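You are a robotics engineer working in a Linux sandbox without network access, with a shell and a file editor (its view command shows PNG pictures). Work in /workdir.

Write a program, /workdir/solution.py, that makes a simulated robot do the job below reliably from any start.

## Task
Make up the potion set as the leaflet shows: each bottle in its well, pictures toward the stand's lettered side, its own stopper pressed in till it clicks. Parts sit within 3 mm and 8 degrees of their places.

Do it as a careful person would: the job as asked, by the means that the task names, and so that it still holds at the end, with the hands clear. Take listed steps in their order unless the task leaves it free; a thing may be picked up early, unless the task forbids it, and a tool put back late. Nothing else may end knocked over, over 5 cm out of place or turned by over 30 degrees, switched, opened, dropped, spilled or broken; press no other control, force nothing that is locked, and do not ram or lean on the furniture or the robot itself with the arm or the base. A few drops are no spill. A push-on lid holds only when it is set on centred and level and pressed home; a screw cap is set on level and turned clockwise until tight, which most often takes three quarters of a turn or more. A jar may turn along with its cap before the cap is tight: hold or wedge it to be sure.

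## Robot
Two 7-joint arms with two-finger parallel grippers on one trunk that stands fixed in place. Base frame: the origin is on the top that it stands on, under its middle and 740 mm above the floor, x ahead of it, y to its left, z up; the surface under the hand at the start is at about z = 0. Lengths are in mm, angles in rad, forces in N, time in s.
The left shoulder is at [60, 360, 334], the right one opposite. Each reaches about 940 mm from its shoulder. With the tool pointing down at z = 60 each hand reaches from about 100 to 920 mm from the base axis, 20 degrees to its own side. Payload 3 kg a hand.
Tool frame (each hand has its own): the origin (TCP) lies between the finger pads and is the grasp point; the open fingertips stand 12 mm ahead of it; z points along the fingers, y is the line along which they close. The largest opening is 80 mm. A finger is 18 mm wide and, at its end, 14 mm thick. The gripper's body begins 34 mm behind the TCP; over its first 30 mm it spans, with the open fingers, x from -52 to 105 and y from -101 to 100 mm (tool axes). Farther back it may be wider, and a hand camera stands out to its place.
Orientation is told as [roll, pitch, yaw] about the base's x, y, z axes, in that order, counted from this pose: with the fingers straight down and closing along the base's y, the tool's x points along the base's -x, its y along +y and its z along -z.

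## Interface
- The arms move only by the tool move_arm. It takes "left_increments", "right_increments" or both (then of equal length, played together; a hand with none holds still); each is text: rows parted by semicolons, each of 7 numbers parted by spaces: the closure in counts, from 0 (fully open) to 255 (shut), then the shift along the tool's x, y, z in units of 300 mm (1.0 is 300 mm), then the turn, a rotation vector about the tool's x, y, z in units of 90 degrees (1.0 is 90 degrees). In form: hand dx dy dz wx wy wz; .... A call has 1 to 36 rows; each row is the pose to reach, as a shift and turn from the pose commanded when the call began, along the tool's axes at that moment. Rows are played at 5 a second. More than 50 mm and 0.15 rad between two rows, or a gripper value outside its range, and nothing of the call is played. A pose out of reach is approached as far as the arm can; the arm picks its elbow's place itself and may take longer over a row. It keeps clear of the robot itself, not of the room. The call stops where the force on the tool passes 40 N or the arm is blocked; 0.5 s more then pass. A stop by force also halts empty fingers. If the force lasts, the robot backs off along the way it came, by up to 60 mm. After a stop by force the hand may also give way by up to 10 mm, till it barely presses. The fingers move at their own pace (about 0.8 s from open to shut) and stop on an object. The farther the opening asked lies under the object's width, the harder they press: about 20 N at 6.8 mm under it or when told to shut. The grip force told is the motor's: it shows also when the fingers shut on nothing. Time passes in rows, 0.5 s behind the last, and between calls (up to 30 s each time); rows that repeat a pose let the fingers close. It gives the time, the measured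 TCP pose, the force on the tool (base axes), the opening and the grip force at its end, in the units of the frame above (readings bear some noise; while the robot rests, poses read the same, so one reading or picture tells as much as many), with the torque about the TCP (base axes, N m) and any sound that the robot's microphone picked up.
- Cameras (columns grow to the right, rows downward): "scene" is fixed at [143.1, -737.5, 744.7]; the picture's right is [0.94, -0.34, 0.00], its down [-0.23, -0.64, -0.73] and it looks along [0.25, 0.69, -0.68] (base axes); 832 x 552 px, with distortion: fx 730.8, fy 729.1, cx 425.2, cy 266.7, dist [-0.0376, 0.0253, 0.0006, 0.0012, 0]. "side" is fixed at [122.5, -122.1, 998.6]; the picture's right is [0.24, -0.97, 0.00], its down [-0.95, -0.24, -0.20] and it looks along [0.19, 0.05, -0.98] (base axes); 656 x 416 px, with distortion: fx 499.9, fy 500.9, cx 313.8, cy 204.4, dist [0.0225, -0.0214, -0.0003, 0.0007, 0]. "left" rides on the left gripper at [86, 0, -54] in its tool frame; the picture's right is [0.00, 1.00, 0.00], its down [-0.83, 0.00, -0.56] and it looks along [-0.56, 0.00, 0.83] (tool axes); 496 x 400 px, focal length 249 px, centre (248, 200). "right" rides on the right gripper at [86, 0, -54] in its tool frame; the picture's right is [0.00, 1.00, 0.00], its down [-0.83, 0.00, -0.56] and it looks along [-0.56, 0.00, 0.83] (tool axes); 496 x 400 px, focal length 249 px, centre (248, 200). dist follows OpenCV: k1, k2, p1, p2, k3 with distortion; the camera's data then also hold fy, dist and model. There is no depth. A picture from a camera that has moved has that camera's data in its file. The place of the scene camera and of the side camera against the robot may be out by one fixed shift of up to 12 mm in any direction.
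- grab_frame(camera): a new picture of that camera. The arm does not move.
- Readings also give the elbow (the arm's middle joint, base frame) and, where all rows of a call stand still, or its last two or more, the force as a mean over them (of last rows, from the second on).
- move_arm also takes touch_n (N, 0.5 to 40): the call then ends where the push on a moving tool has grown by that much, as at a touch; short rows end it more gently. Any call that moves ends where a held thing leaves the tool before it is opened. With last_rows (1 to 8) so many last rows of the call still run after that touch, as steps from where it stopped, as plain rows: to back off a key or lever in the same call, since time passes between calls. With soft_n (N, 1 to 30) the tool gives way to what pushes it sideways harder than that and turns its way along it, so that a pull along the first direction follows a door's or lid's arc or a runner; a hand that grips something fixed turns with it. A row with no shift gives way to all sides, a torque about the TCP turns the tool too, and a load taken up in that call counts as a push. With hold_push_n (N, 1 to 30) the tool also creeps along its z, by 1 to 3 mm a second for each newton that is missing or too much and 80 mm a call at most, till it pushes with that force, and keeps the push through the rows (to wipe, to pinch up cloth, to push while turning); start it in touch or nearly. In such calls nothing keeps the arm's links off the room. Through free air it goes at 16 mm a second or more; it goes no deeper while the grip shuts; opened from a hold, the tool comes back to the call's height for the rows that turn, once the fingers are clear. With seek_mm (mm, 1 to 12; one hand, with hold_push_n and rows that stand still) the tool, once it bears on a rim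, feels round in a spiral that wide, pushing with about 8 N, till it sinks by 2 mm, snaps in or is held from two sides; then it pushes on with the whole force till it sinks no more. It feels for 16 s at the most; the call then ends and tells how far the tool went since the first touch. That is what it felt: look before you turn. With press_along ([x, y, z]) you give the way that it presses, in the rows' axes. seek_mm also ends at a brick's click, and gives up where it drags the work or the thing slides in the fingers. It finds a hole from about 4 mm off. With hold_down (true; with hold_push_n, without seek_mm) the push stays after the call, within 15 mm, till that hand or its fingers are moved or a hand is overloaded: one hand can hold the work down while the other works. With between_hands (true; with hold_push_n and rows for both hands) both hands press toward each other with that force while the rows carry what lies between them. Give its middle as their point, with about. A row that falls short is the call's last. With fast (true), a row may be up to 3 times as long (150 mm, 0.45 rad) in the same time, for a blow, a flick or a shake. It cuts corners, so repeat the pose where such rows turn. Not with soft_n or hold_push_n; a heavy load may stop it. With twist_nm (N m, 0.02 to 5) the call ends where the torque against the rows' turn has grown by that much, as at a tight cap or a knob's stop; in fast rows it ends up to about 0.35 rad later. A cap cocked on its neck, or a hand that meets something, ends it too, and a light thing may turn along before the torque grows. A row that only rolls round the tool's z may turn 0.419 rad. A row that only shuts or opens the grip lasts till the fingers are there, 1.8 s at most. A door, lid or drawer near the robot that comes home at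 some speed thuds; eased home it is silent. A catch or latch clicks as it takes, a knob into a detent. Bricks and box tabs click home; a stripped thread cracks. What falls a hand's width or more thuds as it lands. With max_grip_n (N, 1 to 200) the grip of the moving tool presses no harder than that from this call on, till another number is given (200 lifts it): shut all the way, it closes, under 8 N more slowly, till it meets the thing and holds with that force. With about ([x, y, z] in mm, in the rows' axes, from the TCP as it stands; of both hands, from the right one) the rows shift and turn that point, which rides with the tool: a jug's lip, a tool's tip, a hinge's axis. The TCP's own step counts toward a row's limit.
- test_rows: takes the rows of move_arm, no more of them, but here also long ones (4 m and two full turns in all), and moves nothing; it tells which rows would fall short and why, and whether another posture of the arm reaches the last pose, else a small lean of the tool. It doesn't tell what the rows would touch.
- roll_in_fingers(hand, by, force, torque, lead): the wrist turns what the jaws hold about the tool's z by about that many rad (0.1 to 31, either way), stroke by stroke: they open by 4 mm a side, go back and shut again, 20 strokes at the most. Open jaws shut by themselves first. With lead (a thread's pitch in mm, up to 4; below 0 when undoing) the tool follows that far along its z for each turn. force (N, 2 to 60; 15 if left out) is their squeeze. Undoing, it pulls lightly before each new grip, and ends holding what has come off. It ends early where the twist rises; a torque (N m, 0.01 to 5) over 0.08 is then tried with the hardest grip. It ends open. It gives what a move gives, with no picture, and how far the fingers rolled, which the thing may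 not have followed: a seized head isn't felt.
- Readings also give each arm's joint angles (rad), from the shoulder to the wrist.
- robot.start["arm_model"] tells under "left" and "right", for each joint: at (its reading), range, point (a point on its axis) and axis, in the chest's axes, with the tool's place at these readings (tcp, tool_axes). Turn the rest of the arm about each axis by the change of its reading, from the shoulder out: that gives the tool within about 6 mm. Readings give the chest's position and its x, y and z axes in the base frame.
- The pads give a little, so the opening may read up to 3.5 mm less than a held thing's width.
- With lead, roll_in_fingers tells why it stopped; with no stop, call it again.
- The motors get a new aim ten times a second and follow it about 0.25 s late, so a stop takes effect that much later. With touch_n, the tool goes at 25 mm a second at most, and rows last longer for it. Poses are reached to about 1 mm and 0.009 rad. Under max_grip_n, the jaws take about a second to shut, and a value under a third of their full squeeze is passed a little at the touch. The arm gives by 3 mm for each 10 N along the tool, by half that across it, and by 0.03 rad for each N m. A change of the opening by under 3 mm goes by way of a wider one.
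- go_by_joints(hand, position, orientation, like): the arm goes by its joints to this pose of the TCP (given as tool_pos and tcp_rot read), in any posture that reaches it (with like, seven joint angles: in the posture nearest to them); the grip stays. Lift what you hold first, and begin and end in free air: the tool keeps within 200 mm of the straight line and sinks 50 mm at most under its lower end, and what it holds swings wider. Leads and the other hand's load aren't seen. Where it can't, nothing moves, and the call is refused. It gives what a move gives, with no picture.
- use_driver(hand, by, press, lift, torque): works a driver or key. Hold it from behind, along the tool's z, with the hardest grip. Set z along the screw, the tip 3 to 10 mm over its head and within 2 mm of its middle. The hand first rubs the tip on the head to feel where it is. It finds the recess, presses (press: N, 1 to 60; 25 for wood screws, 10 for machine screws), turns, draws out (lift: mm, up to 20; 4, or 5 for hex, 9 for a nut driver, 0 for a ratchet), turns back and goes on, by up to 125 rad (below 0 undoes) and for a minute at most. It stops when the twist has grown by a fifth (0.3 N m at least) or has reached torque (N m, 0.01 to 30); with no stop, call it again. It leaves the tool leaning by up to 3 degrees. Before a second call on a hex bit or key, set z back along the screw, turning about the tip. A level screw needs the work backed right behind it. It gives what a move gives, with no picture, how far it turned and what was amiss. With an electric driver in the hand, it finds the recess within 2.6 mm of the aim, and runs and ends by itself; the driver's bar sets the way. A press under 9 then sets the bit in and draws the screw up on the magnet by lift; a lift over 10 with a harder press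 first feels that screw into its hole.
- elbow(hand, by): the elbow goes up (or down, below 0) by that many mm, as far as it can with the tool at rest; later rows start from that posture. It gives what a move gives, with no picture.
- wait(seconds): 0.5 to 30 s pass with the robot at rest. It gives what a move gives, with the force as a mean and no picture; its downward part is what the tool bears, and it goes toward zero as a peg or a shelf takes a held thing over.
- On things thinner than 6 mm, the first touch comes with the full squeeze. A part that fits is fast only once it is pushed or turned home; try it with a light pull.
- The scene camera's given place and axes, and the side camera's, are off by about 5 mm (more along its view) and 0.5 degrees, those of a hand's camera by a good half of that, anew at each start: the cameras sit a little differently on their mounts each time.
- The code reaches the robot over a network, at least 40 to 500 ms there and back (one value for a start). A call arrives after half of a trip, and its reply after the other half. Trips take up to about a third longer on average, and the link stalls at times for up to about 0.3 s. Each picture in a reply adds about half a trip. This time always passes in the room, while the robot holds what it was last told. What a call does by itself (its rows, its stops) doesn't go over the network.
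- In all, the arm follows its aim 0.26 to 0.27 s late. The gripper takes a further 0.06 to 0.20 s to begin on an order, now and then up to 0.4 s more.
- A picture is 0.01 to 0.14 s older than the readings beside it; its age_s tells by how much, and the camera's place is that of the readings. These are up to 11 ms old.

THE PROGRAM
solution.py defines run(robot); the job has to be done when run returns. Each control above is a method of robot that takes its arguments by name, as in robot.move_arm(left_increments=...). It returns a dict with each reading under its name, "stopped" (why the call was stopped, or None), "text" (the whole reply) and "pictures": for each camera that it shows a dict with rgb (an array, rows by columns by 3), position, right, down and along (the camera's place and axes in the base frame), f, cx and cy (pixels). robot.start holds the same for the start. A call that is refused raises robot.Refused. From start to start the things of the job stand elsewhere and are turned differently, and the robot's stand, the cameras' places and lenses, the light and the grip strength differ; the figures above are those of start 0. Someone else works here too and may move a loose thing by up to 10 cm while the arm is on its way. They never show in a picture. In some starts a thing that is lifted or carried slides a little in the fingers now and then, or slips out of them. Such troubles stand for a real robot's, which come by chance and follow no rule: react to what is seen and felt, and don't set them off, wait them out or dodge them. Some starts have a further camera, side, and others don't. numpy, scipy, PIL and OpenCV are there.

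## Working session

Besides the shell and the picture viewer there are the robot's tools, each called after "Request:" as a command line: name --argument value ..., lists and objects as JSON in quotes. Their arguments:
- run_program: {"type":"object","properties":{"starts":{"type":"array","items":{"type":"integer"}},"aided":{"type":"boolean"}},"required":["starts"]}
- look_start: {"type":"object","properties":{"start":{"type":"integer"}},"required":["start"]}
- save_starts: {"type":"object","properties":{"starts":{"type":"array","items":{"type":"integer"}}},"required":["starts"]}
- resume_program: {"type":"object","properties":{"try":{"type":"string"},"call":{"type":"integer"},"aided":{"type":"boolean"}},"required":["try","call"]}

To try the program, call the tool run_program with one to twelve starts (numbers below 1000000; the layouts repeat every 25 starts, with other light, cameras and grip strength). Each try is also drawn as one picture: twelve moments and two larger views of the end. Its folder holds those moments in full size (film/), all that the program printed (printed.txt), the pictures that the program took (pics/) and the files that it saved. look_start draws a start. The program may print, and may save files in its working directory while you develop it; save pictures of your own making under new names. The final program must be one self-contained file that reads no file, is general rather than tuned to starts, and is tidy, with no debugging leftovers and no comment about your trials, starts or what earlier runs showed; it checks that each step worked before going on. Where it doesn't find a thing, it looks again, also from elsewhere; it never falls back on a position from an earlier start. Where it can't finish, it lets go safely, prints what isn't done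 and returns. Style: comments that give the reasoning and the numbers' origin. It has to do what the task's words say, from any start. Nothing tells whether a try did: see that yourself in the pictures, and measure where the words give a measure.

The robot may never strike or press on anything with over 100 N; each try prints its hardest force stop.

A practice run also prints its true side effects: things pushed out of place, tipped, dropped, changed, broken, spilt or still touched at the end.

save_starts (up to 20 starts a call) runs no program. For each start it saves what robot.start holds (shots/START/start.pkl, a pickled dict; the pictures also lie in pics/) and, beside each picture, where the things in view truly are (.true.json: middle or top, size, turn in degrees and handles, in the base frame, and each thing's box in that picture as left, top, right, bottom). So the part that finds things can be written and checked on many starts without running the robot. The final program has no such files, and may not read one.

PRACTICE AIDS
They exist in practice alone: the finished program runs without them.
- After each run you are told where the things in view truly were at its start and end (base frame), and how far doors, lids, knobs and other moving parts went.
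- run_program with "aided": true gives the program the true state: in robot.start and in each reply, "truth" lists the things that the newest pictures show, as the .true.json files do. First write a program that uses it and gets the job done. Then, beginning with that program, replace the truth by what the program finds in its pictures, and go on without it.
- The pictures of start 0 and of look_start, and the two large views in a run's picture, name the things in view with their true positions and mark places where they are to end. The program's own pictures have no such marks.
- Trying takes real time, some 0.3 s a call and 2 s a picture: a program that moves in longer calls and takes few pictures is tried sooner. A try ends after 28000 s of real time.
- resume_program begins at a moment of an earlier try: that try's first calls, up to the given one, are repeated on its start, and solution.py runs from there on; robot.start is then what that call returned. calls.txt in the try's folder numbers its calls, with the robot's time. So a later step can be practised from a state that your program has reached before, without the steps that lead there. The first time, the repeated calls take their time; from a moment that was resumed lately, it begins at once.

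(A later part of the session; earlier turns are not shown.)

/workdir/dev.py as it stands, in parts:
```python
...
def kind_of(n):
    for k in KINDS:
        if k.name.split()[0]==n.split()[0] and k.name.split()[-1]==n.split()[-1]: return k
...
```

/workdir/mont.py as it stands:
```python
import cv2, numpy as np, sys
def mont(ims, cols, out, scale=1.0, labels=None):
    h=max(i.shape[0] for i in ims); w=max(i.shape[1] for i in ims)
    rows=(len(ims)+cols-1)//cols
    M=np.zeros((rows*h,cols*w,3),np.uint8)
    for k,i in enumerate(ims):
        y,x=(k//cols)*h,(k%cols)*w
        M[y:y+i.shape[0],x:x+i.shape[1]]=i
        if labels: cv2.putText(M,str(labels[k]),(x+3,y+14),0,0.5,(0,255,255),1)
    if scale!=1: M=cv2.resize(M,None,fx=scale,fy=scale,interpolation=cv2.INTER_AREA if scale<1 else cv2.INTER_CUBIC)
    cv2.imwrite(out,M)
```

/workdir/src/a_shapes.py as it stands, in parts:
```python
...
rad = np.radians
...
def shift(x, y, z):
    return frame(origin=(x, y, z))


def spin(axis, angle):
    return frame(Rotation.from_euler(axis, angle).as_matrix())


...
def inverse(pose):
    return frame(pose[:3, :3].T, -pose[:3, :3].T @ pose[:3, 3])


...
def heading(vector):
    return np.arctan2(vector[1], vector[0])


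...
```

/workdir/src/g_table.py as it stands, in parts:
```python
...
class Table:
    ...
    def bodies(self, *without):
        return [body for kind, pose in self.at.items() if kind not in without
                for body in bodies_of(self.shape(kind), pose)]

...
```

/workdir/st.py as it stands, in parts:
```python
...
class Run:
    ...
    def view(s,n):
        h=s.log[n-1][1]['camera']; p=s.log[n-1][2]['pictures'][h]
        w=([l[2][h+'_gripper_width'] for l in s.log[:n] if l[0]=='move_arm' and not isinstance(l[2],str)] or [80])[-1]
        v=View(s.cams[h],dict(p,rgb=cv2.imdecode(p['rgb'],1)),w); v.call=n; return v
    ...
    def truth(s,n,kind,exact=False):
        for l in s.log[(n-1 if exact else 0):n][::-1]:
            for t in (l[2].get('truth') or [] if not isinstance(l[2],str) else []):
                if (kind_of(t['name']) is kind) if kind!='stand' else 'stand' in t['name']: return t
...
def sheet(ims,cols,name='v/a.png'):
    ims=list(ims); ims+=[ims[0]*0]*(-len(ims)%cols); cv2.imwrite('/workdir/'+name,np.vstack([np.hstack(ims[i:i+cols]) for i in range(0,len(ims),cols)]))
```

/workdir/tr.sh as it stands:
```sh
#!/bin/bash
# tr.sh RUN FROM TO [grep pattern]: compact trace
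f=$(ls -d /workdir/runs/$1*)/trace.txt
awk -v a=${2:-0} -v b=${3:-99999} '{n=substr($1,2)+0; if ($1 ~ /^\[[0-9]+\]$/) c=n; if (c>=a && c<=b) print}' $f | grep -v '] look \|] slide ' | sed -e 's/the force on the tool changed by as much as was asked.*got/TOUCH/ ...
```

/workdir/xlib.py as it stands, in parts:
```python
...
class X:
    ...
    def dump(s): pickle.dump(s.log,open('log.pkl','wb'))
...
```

```bash
cd /workdir && cat > t40.py <<'E'
exec(open('/workdir/st.py').read())
import sys
r=Run(sys.argv[1]); ims=[]
for n in map(int,sys.argv[2:]):
    v=r.view(n); im=cv2.resize(v.raw[:,:,::-1],None,fx=1.3,fy=1.3); cv2.putText(im,str(n),(4,20),0,.7,(0,255,255),2); ims.append(im)
sheet(ims,2)
E
cat replay.py | head -30; python3 t40.py 023_start5 235 237 125 413
```

```text
"""Re-run the job offline on a recorded try: python3 replay.py RUN [stop_at_call]; leaves `job`, `LOG`."""
import sys
exec(open('/workdir/dev.py').read())
def unpack(rep):
    rep=dict(rep); rep['pictures']={c:dict(p,rgb=cv2.imdecode(p['rgb'],1)) for c,p in rep['pictures'].items()}; return rep
def load(run):
    d=glob.glob(f'/workdir/runs/{run}*')[0]; return pickle.load(open(d+'/log.pkl','rb'))
class Stop(BaseException): pass
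class Fake:
    class Refused(Exception): pass
    def __init__(s,run,stop=None): s.start,s.log=load(run); s.n=0; s.stop=stop or len(s.log)
    def __getattr__(s,name):
        def call(**kw):
            if s.n>=s.stop: raise Stop
            n,k,rep=s.log[s.n]
            if n!=name: print('diverged at',s.n,n,name); raise Stop
            s.n+=1
            if isinstance(rep,str): raise s.Refused(rep)
            return unpack(rep)
        return call
def replay(name,stop=None):
    global job
    old=Job.__init__
    def init(s,r):
        global job; job=s; old(s,r)
    Job.__init__=init
    f=Fake(name,stop)
    try: run(f)
    except Stop: pass
    Job.__init__=old
```

View /workdir/v/a.png

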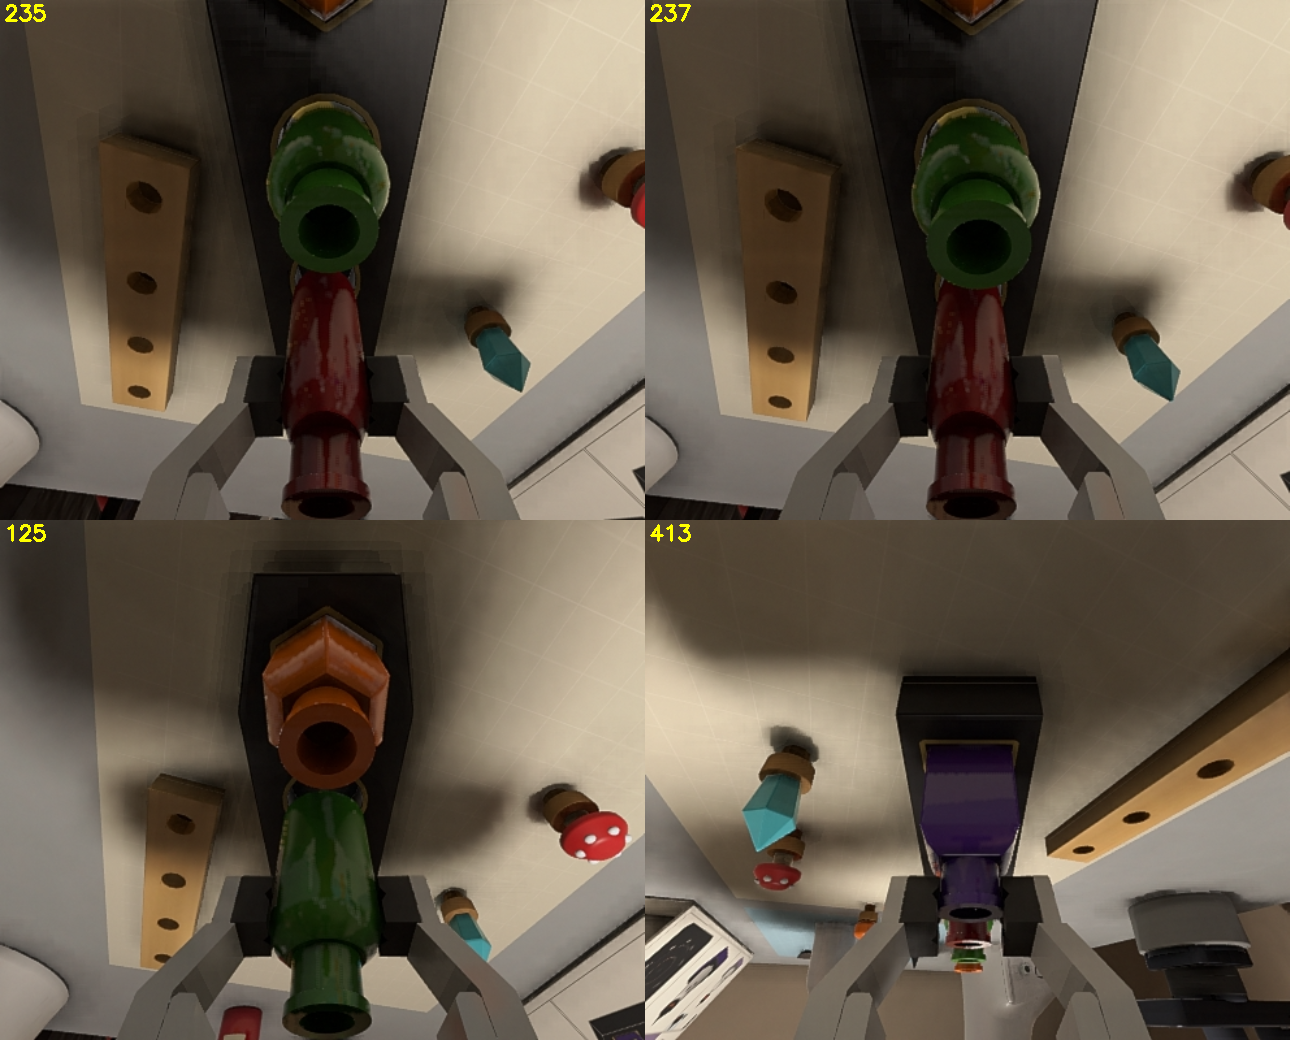

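```bash
cd /workdir && W=250 ./tr.sh 023_start5 404 447 'bring|approach|SETB|in_hand|move|>>'; W=250 ./tr.sh 023_start5 118 135 'bring|approach|SETB|in_hand|move|>>|fit_stand'
```

```text
[404] move left 9 T t 678.9 [367.6, 86.5, 59.5] [0.0, -0.349, 3.126] F [-0.5, 0.1, 0.3] w 39.5 0.0 
[406] move left 4 T t 680.9 [367.7, 84.6, 44.1] [0.0, -0.351, 3.126] F [0.3, 0.0, 0.4] w 39.5 0.0 
[408] move left 2 {} t 682.7 [367.7, 84.5, 44.2] [0.0, -0.349, 3.117] F [-0.4, -0.3, -0.5] w 29.8 20.7 
[409] move left 3 {} t 684.1 [367.2, 84.8, 64.4] [0.0, -0.349, 3.117] F [0.2, -0.5, 1.9] w 27.2 21.0 
[409] >> place square bottle 
[412] move left 22 {} t 690.3 [311.6, -176.0, 77.0] [-0.007, -0.353, 1.927] F [-0.2, -0.3, 0.4] w 18.9 20.8 
[412] >> insert square bottle 
[413] in_hand belief [13.66 -0. 42.29] yaw -0.0 tilt 160.0 TRUE-belief mid(base) [ 0.71 0.05 -28.05] {'yaw': -69.0, 'tilt': 2}
[414] move left 2 T t 692.0 [311.7, -176.2, 76.8] [-0.005, -0.353, 1.927] F [-0.3, -0.1, 0.6] w 18.9 21.0 ["stopped in row 2 (left hand): TOUCH"]
[415] move left 23 T t 693.3 [311.7, -176.3, 76.8] [-0.005, -0.353, 1.927] F [-0.3, 0.3, 0.7] w 18.9 20.8 ["stopped in row 3 (left hand): TOUCH"]
[416] move left 2 {'hold_push_n': 10, 'seek_mm': 3, 'press_along': [0.3457143783278419, 0.004691679420248812, 0.938328064571028]} t 710.7 [310.0, -175.9, 74.2] [0.002, -0.346, 1.914] F [-0.4, -2.5, 7.3] w 19.2 21.2 ['the left tool went since the firs
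[417] move left 21 T t 712.0 [310.0, -175.0, 74.5] [0.0, -0.346, 1.928] F [0.9, -1.0, 0.9] w 19.2 21.2 ["stopped in row 3 (left hand): TOUCH"]
[418] move left 1 {} t 713.0 [309.9, -173.4, 76.2] [0.0, -0.347, 1.928] F [-0.9, 0.2, -0.7] w 19.2 20.7 
[419] in_hand belief [12.96 0.16 46.08] yaw 0.0 tilt 162.8 TRUE-belief mid(base) [ 1.15 -0.94 -22.74] {'yaw': -69.0, 'tilt': 0}
[420] move left 1 T t 714.4 [309.1, -174.2, 77.0] [-0.007, -0.3, 1.922] F [-0.3, 0.6, 0.3] w 19.2 20.9 
[421] in_hand belief [13.99 0. 47.9 ] yaw 0.1 tilt 162.6 TRUE-belief mid(base) [ 1.42 -1.23 -20.41] {'yaw': -70.0, 'tilt': 2}
[422] move left 1 T t 716.1 [311.1, -176.5, 74.7] [-0.002, -0.307, 1.927] F [-0.6, -0.2, 0.1] w 19.2 20.6 ["stopped in row 1 (left hand): TOUCH"]
[423] move left 18 T t 717.5 [311.2, -176.7, 74.5] [-0.002, -0.307, 1.927] F [-0.2, -0.6, -0.3] w 19.2 20.7 ["stopped in row 4 (left hand): TOUCH"]
[424] move left 2 {'hold_push_n': 10, 'seek_mm': 3, 'press_along': [0.3022002672564511, 0.0019064876468564973, 0.9532425524361479]} t 734.8 [307.7, -177.6, 74.2] [-0.002, -0.297, 1.911] F [1.2, -2.5, 7.0] w 19.2 20.8 ['the left tool went since the fi
[425] move left 17 T t 736.0 [307.0, -176.5, 74.0] [-0.005, -0.3, 1.919] F [0.5, -0.5, 1.7] w 19.2 20.9 ["stopped in row 2 (left hand): TOUCH"]
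[426] move left 2 {} t 737.1 [307.6, -175.8, 81.8] [-0.005, -0.3, 1.927] F [0.0, -0.1, -1.0] w 19.2 21.0 
[427] in_hand belief [11.18 0.33 47.97] yaw -0.0 tilt 165.8 TRUE-belief mid(base) [ 1.56 -1.45 -20.78] {'yaw': -70.0, 'tilt': 0}
[428] move left 1 T t 738.7 [308.3, -176.8, 77.8] [-0.005, -0.254, 1.911] F [0.1, 0.0, -0.7] w 19.2 21.4 
[429] in_hand belief [11.18 0.33 47.97] yaw -0.0 tilt 165.8 TRUE-belief mid(base) [ 1.6 -1.72 -20.65] {'yaw': -70.0, 'tilt': 3}
[430] move left 2 T t 740.3 [309.6, -179.3, 74.5] [-0.005, -0.241, 1.911] F [0.0, -0.8, 1.4] w 19.2 20.8 
[431] in_hand belief [18.07 0.13 55.98] yaw 0.0 tilt 158.3 TRUE-belief mid(base) [ 0.9 -2.22 -10.88] {'yaw': -70.0, 'tilt': 3}
[432] move left 2 T t 742.0 [310.5, -183.0, 80.3] [-0.007, -0.386, 1.906] F [0.5, -0.4, -0.6] w 19.2 21.3 
[433] move left 16 T t 744.0 [310.1, -182.8, 75.0] [-0.007, -0.386, 1.906] F [0.2, 0.5, 0.9] w 19.2 21.5 ["stopped in row 7 (left hand): TOUCH"]
[434] move left 2 {'hold_push_n': 10, 'seek_mm': 3, 'press_along': [0.37648574724615524, 0.006484903911047557, 0.9263997129434834]} t 761.3 [307.8, -181.5, 73.9] [0.0, -0.384, 1.89] F [-0.7, -1.9, 7.6] w 19.3 20.9 ['the left tool went since the first
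[435] move left 11 T t 762.5 [308.2, -180.7, 74.3] [-0.004, -0.389, 1.892] F [1.5, -0.7, 0.8] w 19.3 20.6 ["stopped in row 2 (left hand): TOUCH"]
[436] move left 4 {} t 764.1 [308.5, -179.6, 90.5] [-0.002, -0.389, 1.901] F [-0.4, 0.2, -0.6] w 19.3 20.7 
[436] SETBACK the square bottle does not go in
[436] >> back_off
[436] >> place square bottle 
[439] move left 24 {} t 770.7 [370.7, 84.1, 73.7] [0.002, -0.373, 3.124] F [-0.8, 0.2, 7.6] w 18.9 20.7 
[439] >> set_down square bottle 
[440] in_hand belief [18.07 0.13 55.98] yaw 0.0 tilt 158.3 TRUE-belief mid(base) [ 4.4 0.21 -14.48] {'yaw': -1.0, 'tilt': 4}
[441] move left 3 T t 772.3 [370.8, 83.8, 73.6] [0.0, -0.375, 3.126] F [0.0, 0.7, 0.9] w 18.9 20.9 ["stopped in row 2 (left hand): TOUCH"]
[442] move left 14 T t 773.5 [370.8, 84.0, 73.6] [-0.002, -0.375, 3.128] F [1.4, -0.6, 0.9] w 18.9 21.2 ["stopped in row 3 (left hand): TOUCH"]
[443] move left 2 {} t 775.1 [370.8, 83.9, 73.6] [-0.002, -0.375, 3.128] F [-0.1, -0.4, 0.6] w 39.9 0.0 
[444] move left 6 {} t 777.1 [370.3, 84.7, 128.4] [-0.002, -0.375, 3.128] F [0.2, -0.2, -0.6] w 39.9 0.1 
[445] move left 1 {} t 778.1 [371.2, 84.3, 130.1] [-0.002, -0.375, 3.128] F [-0.4, 0.4, 1.2] w 39.9 0.2 
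[445] >> survey
[118] move left 4 T t 186.8 [172.6, -80.2, 45.4] [0.005, -0.002, 0.028] F [-0.4, 0.5, -0.6] w 41.4 0.0 
[120] move left 2 {} t 188.8 [172.7, -80.1, 45.4] [0.005, -0.002, 0.028] F [1.1, -0.1, 0.3] w 31.7 21.4 
[121] move left 3 {} t 190.1 [172.4, -79.6, 64.8] [0.005, -0.002, 0.028] F [0.0, 0.0, -1.4] w 31.7 20.7 
[121] >> place round bottle 
[124] move left 21 {} t 197.0 [271.4, -72.3, 79.5] [0.0, 0.002, -1.244] F [0.6, 0.3, 0.3] w 31.7 21.3 
[124] >> insert round bottle 
[125] in_hand belief [-0.25 -0.09 45.74] yaw -179.9 tilt 179.6 TRUE-belief mid(base) [-0.27 1.2 -0.22] {'yaw': -75.0, 'tilt': 0}
[125] fit_stand 1 views [ 281.29 -101.22 0. ] yaw -71.5 tilt 0.0 agree 6 of 15
[126] move left 2 T t 198.6 [271.6, -73.7, 74.4] [0.003, -0.01, -1.244] F [0.0, -0.2, -0.2] w 31.7 21.2 
[127] in_hand belief [-0.25 -0.09 45.74] yaw -179.9 tilt 179.6 TRUE-belief mid(base) [0.63 0.63 0.01] {'yaw': -75.0, 'tilt': 1}
[127] fit_stand 1 views [ 280.66 -101.22 0. ] yaw -71.4 tilt 0.0 agree 0 of 14
[127] SETBACK the stand is not where it was
[127] >> back_off
[127] >> place round bottle 
[130] move left 21 {} t 205.4 [173.8, -79.4, 59.6] [0.005, -0.007, 0.033] F [-0.4, 0.6, -0.2] w 31.7 20.5 
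[130] >> set_down round bottle 
[131] in_hand belief [ 0.03 -0.5 47.83] yaw -179.9 tilt 179.6 TRUE-belief mid(base) [ 0.28 0.77 -0.29] {'yaw': 0.0, 'tilt': 0}
[132] move left 2 T t 207.2 [175.1, -79.8, 53.5] [0.005, -0.007, 0.033] F [0.5, 0.2, -0.7] w 31.7 20.8 
[133] move left 8 T t 209.1 [175.3, -79.7, 47.7] [0.005, -0.007, 0.033] F [-0.1, 0.2, 0.1] w 31.7 21.4 ["stopped in row 6 (left hand): TOUCH"]
[134] move left 2 {} t 210.8 [175.9, -80.0, 47.6] [0.006, -0.007, 0.042] F [-0.9, 0.2, 0.2] w 41.5 0.0 
[135] move left 6 {} t 212.8 [176.0, -79.1, 102.8] [0.006, -0.007, 0.042] F [-0.2, -0.2, -1.0] w 41.5 0.0 
```

```bash
cd /workdir && W=250 ./tr.sh 023_start10 316 375 'bring|approach|SETB|in_hand|move|>>|HELD|fit_part six' | cut -c1-215
```

```text
[316] fit_part square bottle HELD [-8.24 0.09 44.17] yaw -179.3 tilt 169.8 support 0.61
[316] in_hand belief [-7.38 0. 43.87] yaw 180.0 tilt 170.0 TRUE-belief mid(base) [-0. -1.28 0.27] {'yaw': -89.0, 'tilt': 0}
[317] move left 1 T t 510.7 [370.0, -180.9, 69.9] [-0.002, 0.175, -1.553] F [-0.2, -0.1, -1.0] w 29.3 32.7 
[318] fit_part square bottle HELD [-7.95 0.14 44.39] yaw -179.4 tilt 170.4 support 0.69
[318] in_hand belief [-7.38 0. 43.87] yaw 180.0 tilt 170.0 TRUE-belief mid(base) [-0.3 -0.86 0.45] {'yaw': -89.0, 'tilt': 0}
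[319] move left 1 T t 512.0 [370.4, -179.4, 66.3] [-0.002, 0.175, -1.545] F [0.0, -1.4, -0.5] w 29.3 31.7 
[320] move left 16 T t 515.9 [371.4, -180.3, 48.5] [-0.002, 0.175, -1.545] F [-0.4, 0.3, 0.8] w 29.3 31.7 ["stopped in row 16 (left hand): TOUCH"]
[321] move left 2 {} t 517.2 [369.8, -180.0, 48.3] [-0.002, 0.175, -1.545] F [-0.3, -0.5, -1.1] w 39.5 0.0 
[322] move left 6 {} t 519.2 [371.5, -179.0, 103.9] [-0.002, 0.175, -1.545] F [-0.3, 0.5, 0.7] w 39.5 0.1 
[322] >> inspect square bottle
[323] >> find_label square bottle 
[326] move left 19 {} t 525.8 [319.4, -222.1, 146.4] [-0.001, -0.368, -0.436] F [-0.1, -0.7, 0.5] w 39.5 0.1 
[327] == bring crystal stopper {'aside': False}
[330] move left 14 {} t 539.0 [197.6, -176.9, 77.0] [0.004, 0.0, -0.134] F [-0.1, 0.3, 0.1] w 31.3 0.1 
[330] approach crystal stopper left cost 2.7 final True width 21 height 14 lean 0 goal [366.8 -11.45 65. ] yaw 31.6 tilt 0.0
[330] >> take crystal stopper 
[332] move left 3 T t 540.7 [196.4, -178.2, 68.5] [-0.004, -0.005, -0.016] F [-0.6, -0.1, 0.6] w 31.3 0.1 
[334] move left 8 T t 543.4 [196.3, -178.7, 38.3] [0.0, 0.007, -0.009] F [-0.4, 0.6, -0.4] w 31.3 0.1 
[336] move left 5 T t 545.4 [198.1, -177.9, 19.7] [-0.002, -0.005, 0.0] F [-0.8, -0.1, 0.3] w 31.3 0.1 
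[338] move left 2 {} t 547.1 [198.0, -177.9, 19.8] [-0.002, -0.005, 0.008] F [-0.4, 0.1, 1.0] w 19.5 31.6 
[339] move left 3 {} t 548.5 [197.2, -177.6, 40.5] [-0.002, -0.005, 0.008] F [0.0, 1.3, 0.1] w 19.5 32.0 
[339] >> place crystal stopper 
[342] move left 15 {} t 553.0 [368.2, -11.7, 108.5] [0.0, 0.0, 0.023] F [-0.3, -0.6, 0.2] w 19.5 32.1 
[342] >> insert crystal stopper 
[343] fit_part crystal stopper HELD [ 1.02 0.08 20.11] yaw 150.0 tilt 179.1 support 0.87
[343] in_hand belief [ 1.25 0. 19.92] yaw 150.0 tilt 180.0 TRUE-belief mid(base) [-0.1 -0.65 -0.27] {'yaw': 1.0, 'tilt': 0}
[343] fit_part six-sided bottle [367.82 -11.48 4. ] yaw -88.4 tilt 0.0 support 0.75
[344] move left 2 T t 554.5 [369.3, -13.1, 102.1] [0.0, 0.0, 0.032] F [0.0, -0.8, -0.2] w 19.5 31.8 
[345] fit_part crystal stopper HELD [ 0.96 0.08 20.05] yaw 150.1 tilt 179.3 support 0.83
[345] in_hand belief [ 1.25 0. 19.92] yaw 150.0 tilt 180.0 TRUE-belief mid(base) [-0.09 -0.32 -0.1 ] {'yaw': 1.0, 'tilt': 0}
[345] fit_part six-sided bottle [367.67 -11.37 4. ] yaw -88.4 tilt 0.0 support 0.71
[346] move left 1 T t 556.0 [368.8, -11.2, 98.5] [0.0, 0.0, 0.023] F [-0.4, 0.5, 0.3] w 19.5 31.9 
[347] fit_part crystal stopper HELD [ 0.96 0.09 20.03] yaw 150.1 tilt 179.4 support 0.82
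[347] in_hand belief [ 1.25 0. 19.92] yaw 150.0 tilt 180.0 TRUE-belief mid(base) [ 0.39 -0.55 -0.69] {'yaw': 1.0, 'tilt': 0}
[347] fit_part six-sided bottle [367.34 -11.18 4. ] yaw -88.4 tilt 0.0 support 0.73
[348] move left 1 T t 557.4 [368.6, -12.4, 96.4] [0.001, 0.0, 0.031] F [-1.1, 0.6, -0.4] w 19.5 32.2 
[349] move left 11 T t 559.8 [369.5, -11.9, 86.4] [0.001, 0.0, 0.031] F [-0.4, -0.2, 1.0] w 19.5 32.1 ["stopped in row 9 (left hand): TOUCH"]
[349] >> press
[350] move left 3 {} t 561.1 [369.6, -12.0, 86.4] [0.001, 0.0, 0.031] F [-0.4, 0.4, 2.5] w 19.5 31.7 
[351] move left 3 {} t 562.4 [369.7, -12.1, 86.2] [-0.001, -0.002, 0.031] F [-1.0, 0.5, 10.2] w 19.5 32.0 
[352] move left 3 {} t 563.8 [369.6, -12.7, 85.9] [-0.001, -0.002, 0.031] F [-2.4, 1.8, 15.1] w 19.5 32.3 
[353] move left 3 {} t 565.0 [369.1, -12.2, 86.2] [-0.001, 0.0, 0.031] F [1.0, -1.1, 2.1] w 19.5 31.9 
[354] move left 2 {'hold_push_n': 10, 'seek_mm': 3, 'press_along': [0.0, 0.0009999998333333417, 0.9999995000000417]} t 582.4 [368.1, -11.6, 86.1] [-0.004, 0.0, 0.021] F [1.3, -3.4, 5.3] w 19.5 31.6 ['the left tool w
[355] move left 5 T t 583.5 [368.0, -11.1, 86.4] [-0.003, 0.002, 0.028] F [0.5, -1.9, 1.4] w 19.5 32.0 ["stopped in row 2 (left hand): TOUCH"]
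[355] >> press
[356] move left 2 {} t 584.7 [367.9, -10.9, 86.5] [-0.007, 0.0, 0.028] F [1.4, -2.3, 5.6] w 19.5 31.1 
[357] move left 3 {} t 586.0 [367.8, -10.9, 86.3] [-0.007, -0.002, 0.028] F [1.1, -1.7, 8.5] w 19.5 31.4 
[358] move left 2 {} t 587.1 [368.1, -11.2, 86.1] [-0.007, -0.002, 0.028] F [0.0, -0.9, 11.6] w 19.5 31.8 
[359] move left 2 {} t 588.2 [368.6, -11.6, 85.8] [-0.005, -0.002, 0.028] F [0.1, 0.1, 18.1] w 19.5 31.7 
[360] move left 4 {} t 589.7 [367.6, -10.3, 86.4] [-0.003, 0.002, 0.028] F [0.5, -1.1, 4.0] w 19.5 31.9 
[361] move left 4 {} t 591.2 [366.8, -9.7, 104.5] [-0.002, 0.002, 0.028] F [-0.7, 0.0, 0.0] w 19.5 31.7 
[362] fit_part crystal stopper HELD [ 0.99 0.04 20.02] yaw 150.1 tilt 179.4 support 0.83
[362] in_hand belief [ 1.25 0. 19.92] yaw 150.0 tilt 180.0 TRUE-belief mid(base) [ 0.16 -1.1 -0.29] {'yaw': 1.0, 'tilt': 0}
[362] fit_part six-sided bottle [367.87 -10.27 4. ] yaw -88.4 tilt 0.0 support 0.76
[363] move left 1 T t 592.6 [369.3, -11.0, 103.4] [-0.002, 0.002, 0.028] F [-0.5, 0.5, 0.0] w 19.5 32.4 
[364] fit_part crystal stopper HELD [ 1.03 0.02 20.15] yaw 150.0 tilt 178.7 support 0.79
[364] in_hand belief [ 1.25 0. 19.92] yaw 150.0 tilt 180.0 TRUE-belief mid(base) [-0.23 -0.4 -0.26] {'yaw': 1.0, 'tilt': 0}
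[364] fit_part six-sided bottle [367.38 -10.56 4. ] yaw -88.4 tilt 0.0 support 0.80
[365] move left 2 T t 594.2 [368.6, -11.5, 98.7] [-0.002, 0.002, 0.028] F [1.0, 0.2, 0.1] w 19.5 32.2 
[366] fit_part crystal stopper HELD [ 0.95 0.05 20.06] yaw 150.0 tilt 179.2 support 0.81
[366] in_hand belief [ 1.25 0. 19.92] yaw 150.0 tilt 180.0 TRUE-belief mid(base) [ 0.55 -0.19 0.11] {'yaw': 1.0, 'tilt': 0}
[366] fit_part six-sided bottle [367.38 -10.42 4. ] yaw -88.4 tilt 0.0 support 0.78
[367] move left 1 T t 595.5 [368.1, -10.5, 96.4] [0.004, -0.005, 0.028] F [0.4, -0.6, 0.4] w 19.5 32.4 
[368] move left 11 T t 598.1 [368.0, -10.9, 86.3] [0.004, -0.005, 0.028] F [-0.1, -0.6, 0.3] w 19.5 32.3 ["stopped in row 9 (left hand): TOUCH"]
[368] >> press
[369] move left 2 {} t 599.2 [368.2, -11.2, 86.1] [0.002, -0.005, 0.028] F [-1.5, 1.2, 5.1] w 19.5 31.7 
[370] move left 3 {} t 600.5 [368.7, -11.5, 86.2] [0.002, -0.007, 0.028] F [-1.3, 1.4, 10.6] w 19.5 32.1 
[371] move left 2 {} t 601.6 [368.9, -11.7, 86.1] [0.002, -0.007, 0.028] F [-1.7, 2.0, 14.5] w 19.5 32.3 
[372] move left 2 {} t 602.7 [369.2, -11.9, 85.9] [0.0, -0.009, 0.028] F [-1.3, 1.6, 17.5] w 19.5 32.2 
[373] move left 4 {} t 604.2 [368.9, -10.8, 86.2] [0.0, -0.007, 0.028] F [-0.2, -0.9, 4.8] w 19.5 32.4 
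[374] move left 2 {'hold_push_n': 10, 'seek_mm': 3, 'press_along': [0.006999942833473393, -1.3552527156068805e-20, 0.9999755001000417]} t 621.1 [367.2, -10.2, 86.4] [0.0, -0.009, 0.009] F [1.7, -0.9, 7.7] w 19.5 32.
[375] move left 5 T t 622.3 [366.9, -9.8, 86.8] [0.0, -0.009, 0.021] F [1.0, -1.0, 1.1] w 19.5 32.1 ["stopped in row 2 (left hand): TOUCH"]
[375] >> press
```

```bash
cd /workdir && awk '/^\[33[0-9]\]/' runs/023_start10/trace.txt | grep -E 'slide|fit_part' | cut -c1-160; grep -h 'approach crystal' runs/0{16,17,2}*/trace.txt | cut -c1-100; echo; for f in runs/0{16,17,2}*/trace.txt; do grep -A3 'insert crystal' $f | grep -m1 in_hand | cut -c1-70; done
```

```text
[331] fit_part crystal stopper [ 197.31 -177.69   -0.  ] yaw 29.1 tilt 0.0 support 0.85
[332] slide to [ 197.31 -177.69   69.  ] miss [-0.91 -0.51 -0.5 ]
[333] fit_part crystal stopper [ 196.88 -177.65   -0.  ] yaw 29.8 tilt 0.0 support 0.86
[334] slide to [ 196.88 -177.65   37.  ] miss [-0.58 -1.05  1.3 ]
[335] fit_part crystal stopper [ 197.47 -177.33    0.  ] yaw 30.1 tilt 0.0 support 0.77
[336] slide to [ 197.47 -177.33   22.  ] miss [ 0.63 -0.57 -2.3 ]
[337] fit_part crystal stopper [ 197.22 -177.52    0.  ] yaw 30.5 tilt 0.0 support 0.79
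[339] slide to [ 198.  -177.9   39.8] miss [-0.8  0.3  0.7]
[271] approach crystal stopper left cost 4.6 final True width 20 height 14 lean -20 goal [ 192.51 -2
[232] approach crystal stopper left cost 28.7 final False width 20 height 14 lean -70 goal [396.78  
[269] approach crystal stopper left cost 8.2 final True width 20 height 14 lean -50 goal [ 438.91 -1
[198] approach crystal stopper left cost 3.3 final True width 21 height 14 lean -10 goal [ 332.75 -1
[206] approach crystal stopper left cost 2.9 final True width 20 height 14 lean 0 goal [272.29 -42.3
[218] approach crystal stopper right cost 26.7 final False width 20 height 14 lean -70 goal [345.46 
[258] approach crystal stopper left cost 7.9 final True width 20 height 14 lean -50 goal [ 467.27 -1
[200] approach crystal stopper left cost 2.6 final True width 20 height 14 lean 0 goal [ 339.24 -312
[265] approach crystal stopper left cost 3.4 final True width 21 height 14 lean 0 goal [274.39 -41.5
[290] approach crystal stopper left cost 2.8 final True width 21 height 14 lean -10 goal [274.39 -41
[129] approach crystal stopper left cost 29.9 final False width 32.0 height 31 lean 59 goal [246.78 
[104] approach crystal stopper left cost 27.6 final False width 32.0 height 31 lean 60 goal [204.54 
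[330] approach crystal stopper right cost 16.8 final True width 20 height 14 lean 70 goal [ 254.96 -
[440] approach crystal stopper left cost 10.7 final True width 20 height 14 lean -50 goal [ 253.9  -
[284] approach crystal stopper right cost 14.0 final True width 21 height 14 lean 40 goal [235.28 -7
[359] approach crystal stopper right cost 13.1 final True width 20 height 14 lean 30 goal [235.28 -7
[330] approach crystal stopper left cost 2.7 final True width 21 height 14 lean 0 goal [366.8  -11.4
[464] approach crystal stopper left cost 2.7 final True width 21 height 14 lean 0 goal [368.36 -10.4
[209] approach crystal stopper left cost 3.0 final True width 21 height 14 lean -10 goal [ 399.61 -3
[525] approach crystal stopper left cost 3.6 final True width 21 height 14 lean -10 goal [250.81 -21
[193] approach crystal stopper left cost 3.0 final True width 20 height 14 lean -10 goal [ 386.17 -1
[209] approach crystal stopper left cost 3.1 final True width 21 height 14 lean -10 goal [279.88  29
[189] approach crystal stopper left cost 2.9 final True width 20 height 14 lean 0 goal [365.01 -80.8

[284] in_hand belief [ 6.06 -0.   21.32] yaw -46.8 tilt 160.0 TRUE-bel
[282] in_hand belief [10.91  0.   16.95] yaw 180.0 tilt 130.0 TRUE-bel
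[211] in_hand belief [ 3.22 -0.   21.35] yaw 90.0 tilt 170.0 TRUE-beli
[219] in_hand belief [-0.12  0.   21.93] yaw 15.0 tilt 180.0 TRUE-beli
[271] in_hand belief [11.07  0.   16.46] yaw 180.0 tilt 130.0 TRUE-bel
[213] in_hand belief [-0.97  0.   22.38] yaw -45.0 tilt 180.0 TRUE-bel
[303] in_hand belief [ 2.87 -0.   22.78] yaw -30.4 tilt 170.0 TRUE-bel
[345] in_hand belief [-18.62  -0.    14.85] yaw -0.0 tilt 110.0 TRUE-b
[372] in_hand belief [-7.03 -0.   19.85] yaw -116.6 tilt 150.0 TRUE-be
[343] in_hand belief [ 1.25  0.   19.92] yaw 150.0 tilt 180.0 TRUE-bel
[222] in_hand belief [ 3.07 -0.   22.2 ] yaw 90.0 tilt 170.0 TRUE-beli
[538] in_hand belief [ 2.57  0.   21.94] yaw 30.4 tilt 170.0 TRUE-beli
[206] in_hand belief [ 2.36 -0.   22.2 ] yaw -75.2 tilt 170.0 TRUE-bel
[222] in_hand belief [ 3.17 -0.   21.42] yaw -30.4 tilt 170.0 TRUE-bel
[202] in_hand belief [ 0.9   0.   22.05] yaw 45.0 tilt 180.0 TRUE-beli
```

```bash
cd /workdir && for f in runs/0{17,2}*/trace.txt; do awk '/>> insert/{printf "\n%s ", $4} /fit_stand 1 views/{printf "%s/%s ", $(NF-2), $NF}' $f | grep '/' ; done | sort | awk '{print}' | cut -c1-70 | column -c 200; cat dev.py | head -40
```

```text
import glob,pickle,time,os
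for _f in sorted(glob.glob('/workdir/src/[a-z]_*.py')): exec(compile(open(_f).read(),_f,'exec'))
from mont import mont
np.set_printoptions(precision=2,suppress=True,linewidth=200)
def kind_of(n):
    for k in KINDS:
        if k.name.split()[0]==n.split()[0] and k.name.split()[-1]==n.split()[-1]: return k
def load8(run):
    L=pickle.load(open(f'{run}/log.pkl','rb')); C={'left':Camera(),'right':Camera()}
    V=[(l[0],l[1],View(C[l[1]],l[2],l[3][l[1]+'_gripper_width'])) for l in L if l[1] in C]
    for h in C:
        vs=[v for t,c,v in V if c==h and t=='survey']
        if vs: balance(C[h],vs)
    T={}
    for l in L:
        for t in l[4] or []: T[t['name'] if t['name']!='leaflet' else 'leaflet%d'%(t['centre'][1]>100)]=t
    return C,V,T
def yaw_of(P): return np.degrees(heading(P[:,0]))
def calibrated8(run):
    f=f'v/cal_{os.path.basename(run)}.pkl'
    C,V,T=load8(run)
    if not os.path.exists(f):
        t=T['potion stand']; S=shift(*t['centre'][:2],0)@spin('z',rad(t['yaw']))
        for h in C:
            vs=[v for g,c,v in V if c==h and np.linalg.norm(v.pose[:3,3]-S[:3,3])<450]
            if vs: S=fit_stand(vs,S,(7,4,2,1.5),calibrate=C[h])[0]
        pickle.dump((S,{h:C[h].mount for h in C}),open(f,'wb'))
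    S,M=pickle.load(open(f,'rb'))
    for h in C: C[h].mount=M[h]; C[h].calibrated=True
    return C,V,T,S
def draw(view,kind,pose,size=220,reach=1,half=None,edges=True):
    c=view.project(apply(pose,[[0,0,kind.height/2]]))[0]; half=half or kind.height*.62*view.focal/view.depth(apply(pose,[0,0,kind.height/2])); k=size/2/half
    M=np.array([[-k,0,size/2+k*c[0]],[0,-k,size/2+k*c[1]]])
    im=cv2.warpAffine(view.raw[:,:,::-1].copy(),M,(size,size),flags=cv2.INTER_CUBIC)
    P,N,_=outline(view,kind,pose)
    for p in view.project(apply(pose,P))@M[:,:2].T+M[:,2]: cv2.circle(im,tuple(np.round(p*8).astype(int)),8,(255,255,0),-1,shift=3)
    if edges:
        P,F,N,W=find_edges(view,view.clear,kind,pose,reach)
        for p,w in zip(F@M[:,:2].T+M[:,2],W):
            if w>.3: cv2.circle(im,tuple(np.round(p*8).astype(int)),8,(255,0,255),-1,shift=3)bash: column: command not found
```

```bash
cd /workdir && for f in runs/0{17,2}*/trace.txt; do awk '/>> insert/{printf "\n%s ", substr($4,1,3)} /fit_stand 1 views/{printf "%s/%s ", $(NF-2), $NF}' $f | grep '/' ; done | sort | cut -c1-50 | paste - - - - 
```

```text
ova 16/16 17/27 18/27 	ova 20/27 16/21 11/20 	ova 26/27 22/23 20/21 	ova 49/55 48/52 46/52 
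ova 5/16 9/21 6/11 	ova 50/55 49/56 44/57 	ova 56/57 53/56 52/56 	ova 56/58 53/56 54/57 
ova 56/58 54/56 53/56 	ova 57/57 54/56 53/55 	ova 59/59 56/57 55/56 	ova 59/59 59/59 57/58 
ova 63/63 60/60 58/58 	ova 63/63 62/62 58/58 	ova 65/65 62/62 60/60 	ova 7/25 8/20 6/20 4/17 
rou 125/125 125/125 124/124 	rou 126/126 123/124 121/121 	rou 18/22 0/4 21/23 	rou 18/23 15/23 10/21 
rou 19/19 21/22 19/21 	rou 25/28 26/30 26/30 	rou 26/32 23/24 24/32 	rou 28/28 26/31 18/25 
rou 40/46 30/34 25/29 	rou 53/57 44/53 42/52 	rou 59/60 57/60 44/48 	rou 6/15 0/14 
rou 61/61 56/56 54/54 	rou 61/65 55/60 58/62 	rou 65/66 52/54 50/52 	rou 65/68 61/67 62/66 
six 106/110 104/107 104/105 	six 115/121 112/116 102/109 	six 116/120 111/114 107/111 	six 121/124 112/122 108/119 
six 18/20 13/16 13/16 	six 19/20 16/18 10/16 	six 20/24 19/21 18/18 	six 20/24 19/21 18/18 
six 24/24 21/21 14/17 	six 52/55 47/50 45/48 	six 69/69 59/65 56/60 	six 72/73 67/68 65/67 
six 74/76 68/71 63/67 	six 98/107 95/105 92/101 	squ 12/17 5/9 0/9 	squ 15/15 10/10 10/10 
squ 15/18 16/24 14/21 	squ 16/16 14/14 11/12 	squ 16/22 16/18 16/17 16/22 15/18 0/0 	squ 16/32 17/32 15/29 
squ 17/29 14/28 8/26 	squ 18/18 13/13 11/11 	squ 19/22 13/20 9/22 	squ 20/28 21/23 13/23 
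squ 21/28 21/25 17/25 	squ 22/32 17/31 16/30 	squ 23/26 22/25 22/26 	squ 26/26 18/18 12/13 
squ 43/45 41/45 39/43 44/44 45/46 42/42 	squ 43/53 24/30 37/40 		
```

```bash
cd /workdir && cat > t41.py <<'E'
exec(open('/workdir/st.py').read())
import re,sys
D=[]
for d in sorted(glob.glob('runs/017*')+glob.glob('runs/02*')):
    if not os.path.exists(d+'/states.pkl') or '019' in d: continue
    r=Run(d[5:])
    if not r.states: continue
    kind=None;k=0
    for line in open(d+'/trace.txt'):
        m=re.match(r'\[(\d+)\] >> (insert|set_down) (\S+ \S+)',line)
        if m: kind=kind_of(m[3]); k=0; mode=m[2]
        m=re.match(r'\[(\d+)\] in_hand belief \[(.*?)\] yaw (\S+) tilt (\S+)',line)
        if m:
            n=int(m[1]); k+=1
            if k>3: continue
            t=r.truth(n,kind,exact=True)
            if not t or t.get('tilt',9)>4: continue
            v=r.view(n); P=shift(*t['centre'])@spin('z',rad(t['yaw']))@shift(0,0,-kind.height/2)
            job=r.job(n); tb=job.table; tb.at.pop(kind,None)
            D.append(dict(run=d[5:],n=n,kind=kind.name,true=inverse(v.tool)@P,tilt=t['tilt'],hiders=tb.bodies(),k=k,mode=mode,
               cam=(v.camera.mount,v.camera.grey),pic=r.log[n-1][2]['pictures'],w=([l[2][r.log[n-1][1]['camera']+'_gripper_width'] for l in r.log[:n] if l[0]=='move_arm'])[-1],belief=np.array(m[2].split(),float)))
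pickle.dump(D,open('v/inhand.pkl','wb')); print(len(D))
for x in D[::12]: print(x['run'],x['n'],x['kind'],x['true'][:3,3],x['belief'],x['tilt'], np.degrees(heading(x['true'][:,0])))
E
python3 t41.py
```

```text
368
017_start16 85 six-sided bottle [ 7.83 -0.77 42.77] [ 7.49  0.   43.21] 0 -179.8755677255288
017_start16 219 crystal stopper [-0.06  0.11 21.41] [-0.12  0.   21.93] 1 -72.07357195261773
017_start18 433 oval bottle [ 0.86 -0.06 44.73] [ 0.3   0.   45.31] 0 0.9201729157170447
017_start18 645 pumpkin stopper [ 0.04 -0.   29.87] [ 0.31  0.   30.21] 0 -77.60113657014715
017_start21 184 square bottle [-6.12 -1.42 43.48] [-6.53  0.   44.  ] 1 -179.92684246982807
017_start21 394 pumpkin stopper [ 4.18 -0.06 31.61] [ 5.08  0.   31.72] 1 104.72503400822156
017_start23 187 square bottle [ 0.28  0.53 45.17] [ 0.22  0.   45.23] 0 -0.2042973157023434
017_start9 88 six-sided bottle [14.49 -0.77 42.21] [13.16  0.   41.98] 0 -117.74415726446873
017_start9 215 crystal stopper [-0.57 -0.81 21.87] [-0.97  0.   22.38] 1 -136.36794080758688
020_start16 146 six-sided bottle [ 6.43 -0.29 43.53] [ 6.54  0.   44.01] 0 -179.9496861239063
020_start16 305 crystal stopper [ 2.6   0.02 22.92] [ 2.87 -0.   22.78] 1 -120.05600709456225
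020_start18 475 eyeball stopper [13.11  0.24 25.55] [14.76  0.   23.98] 0 -103.04786919862475
020_start18 811 toadstool stopper [27.6  -0.34 13.67] [27.97  0.   13.92] 0 23.289803662014354
022_start18 215 six-sided bottle [ 7.41 -0.41 44.76] [ 6.79  0.   44.41] 0 -0.4463364465971701
022_start18 345 crystal stopper [-11.22  -0.5   11.26] [-18.62  -0.    14.85] 1 174.59898525604999
022_start18 531 pumpkin stopper [ 8.41 -0.49 28.79] [ 9.47 -0.   29.47] 0 -48.882938238649736
022_start23 230 square bottle [13.94  0.72 41.65] [13.63 -0.   41.56] 0 -0.004569929959290577
022_start23 424 eyeball stopper [13.45  0.4  27.71] [12.8   0.   27.66] 0 -27.825001817465324
023_start10 275 oval bottle [-14.49  -0.27  41.72] [-13.83   0.    41.97] 0 179.54509867028364
023_start10 481 crystal stopper [-0.9   0.94 22.08] [-0.35  0.   22.05] 1 -0.48328500374659805
023_start4 98 six-sided bottle [-6.48  0.78 44.29] [-6.6  -0.   44.33] 0 -119.33755544988247
023_start4 226 crystal stopper [ 3.   -0.52 20.22] [ 3.07 -0.   22.2 ] 0 119.80595165705685
023_start5 100 six-sided bottle [15.27  0.19 43.26] [14.08 -0.   43.12] 1 118.10027593205506
023_start5 384 oval bottle [ 6.76 -0.52 44.78] [ 7.29  0.   44.93] 0 0.4023106524832876
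023_start5 568 toadstool stopper [ 4.04 -1.73 34.1 ] [ 4.72 -1.26 32.85] 0 41.649241479735636
023_start6 125 round bottle [-7.82  0.18 45.5 ] [-7.39 -0.   45.02] 1 -164.9547575504074
023_start6 232 toadstool stopper [15.31  0.51 29.98] [15.32  0.   29.96] 0 -64.79928223302421
023_start7 127 round bottle [-0.65  0.17 45.22] [-0.06  0.   45.44] 0 -134.9014571326507
023_start7 252 toadstool stopper [-5.22  0.93 34.67] [-5.27  0.   34.33] 0 57.25514761573377
023_start8 117 round bottle [-6.36 -0.43 43.54] [-6.76 -0.   43.48] 0 -163.45723474489472
023_start8 228 toadstool stopper [-5.02 -0.23 32.04] [-5.06  0.   32.15] 0 -156.82896246057558
```

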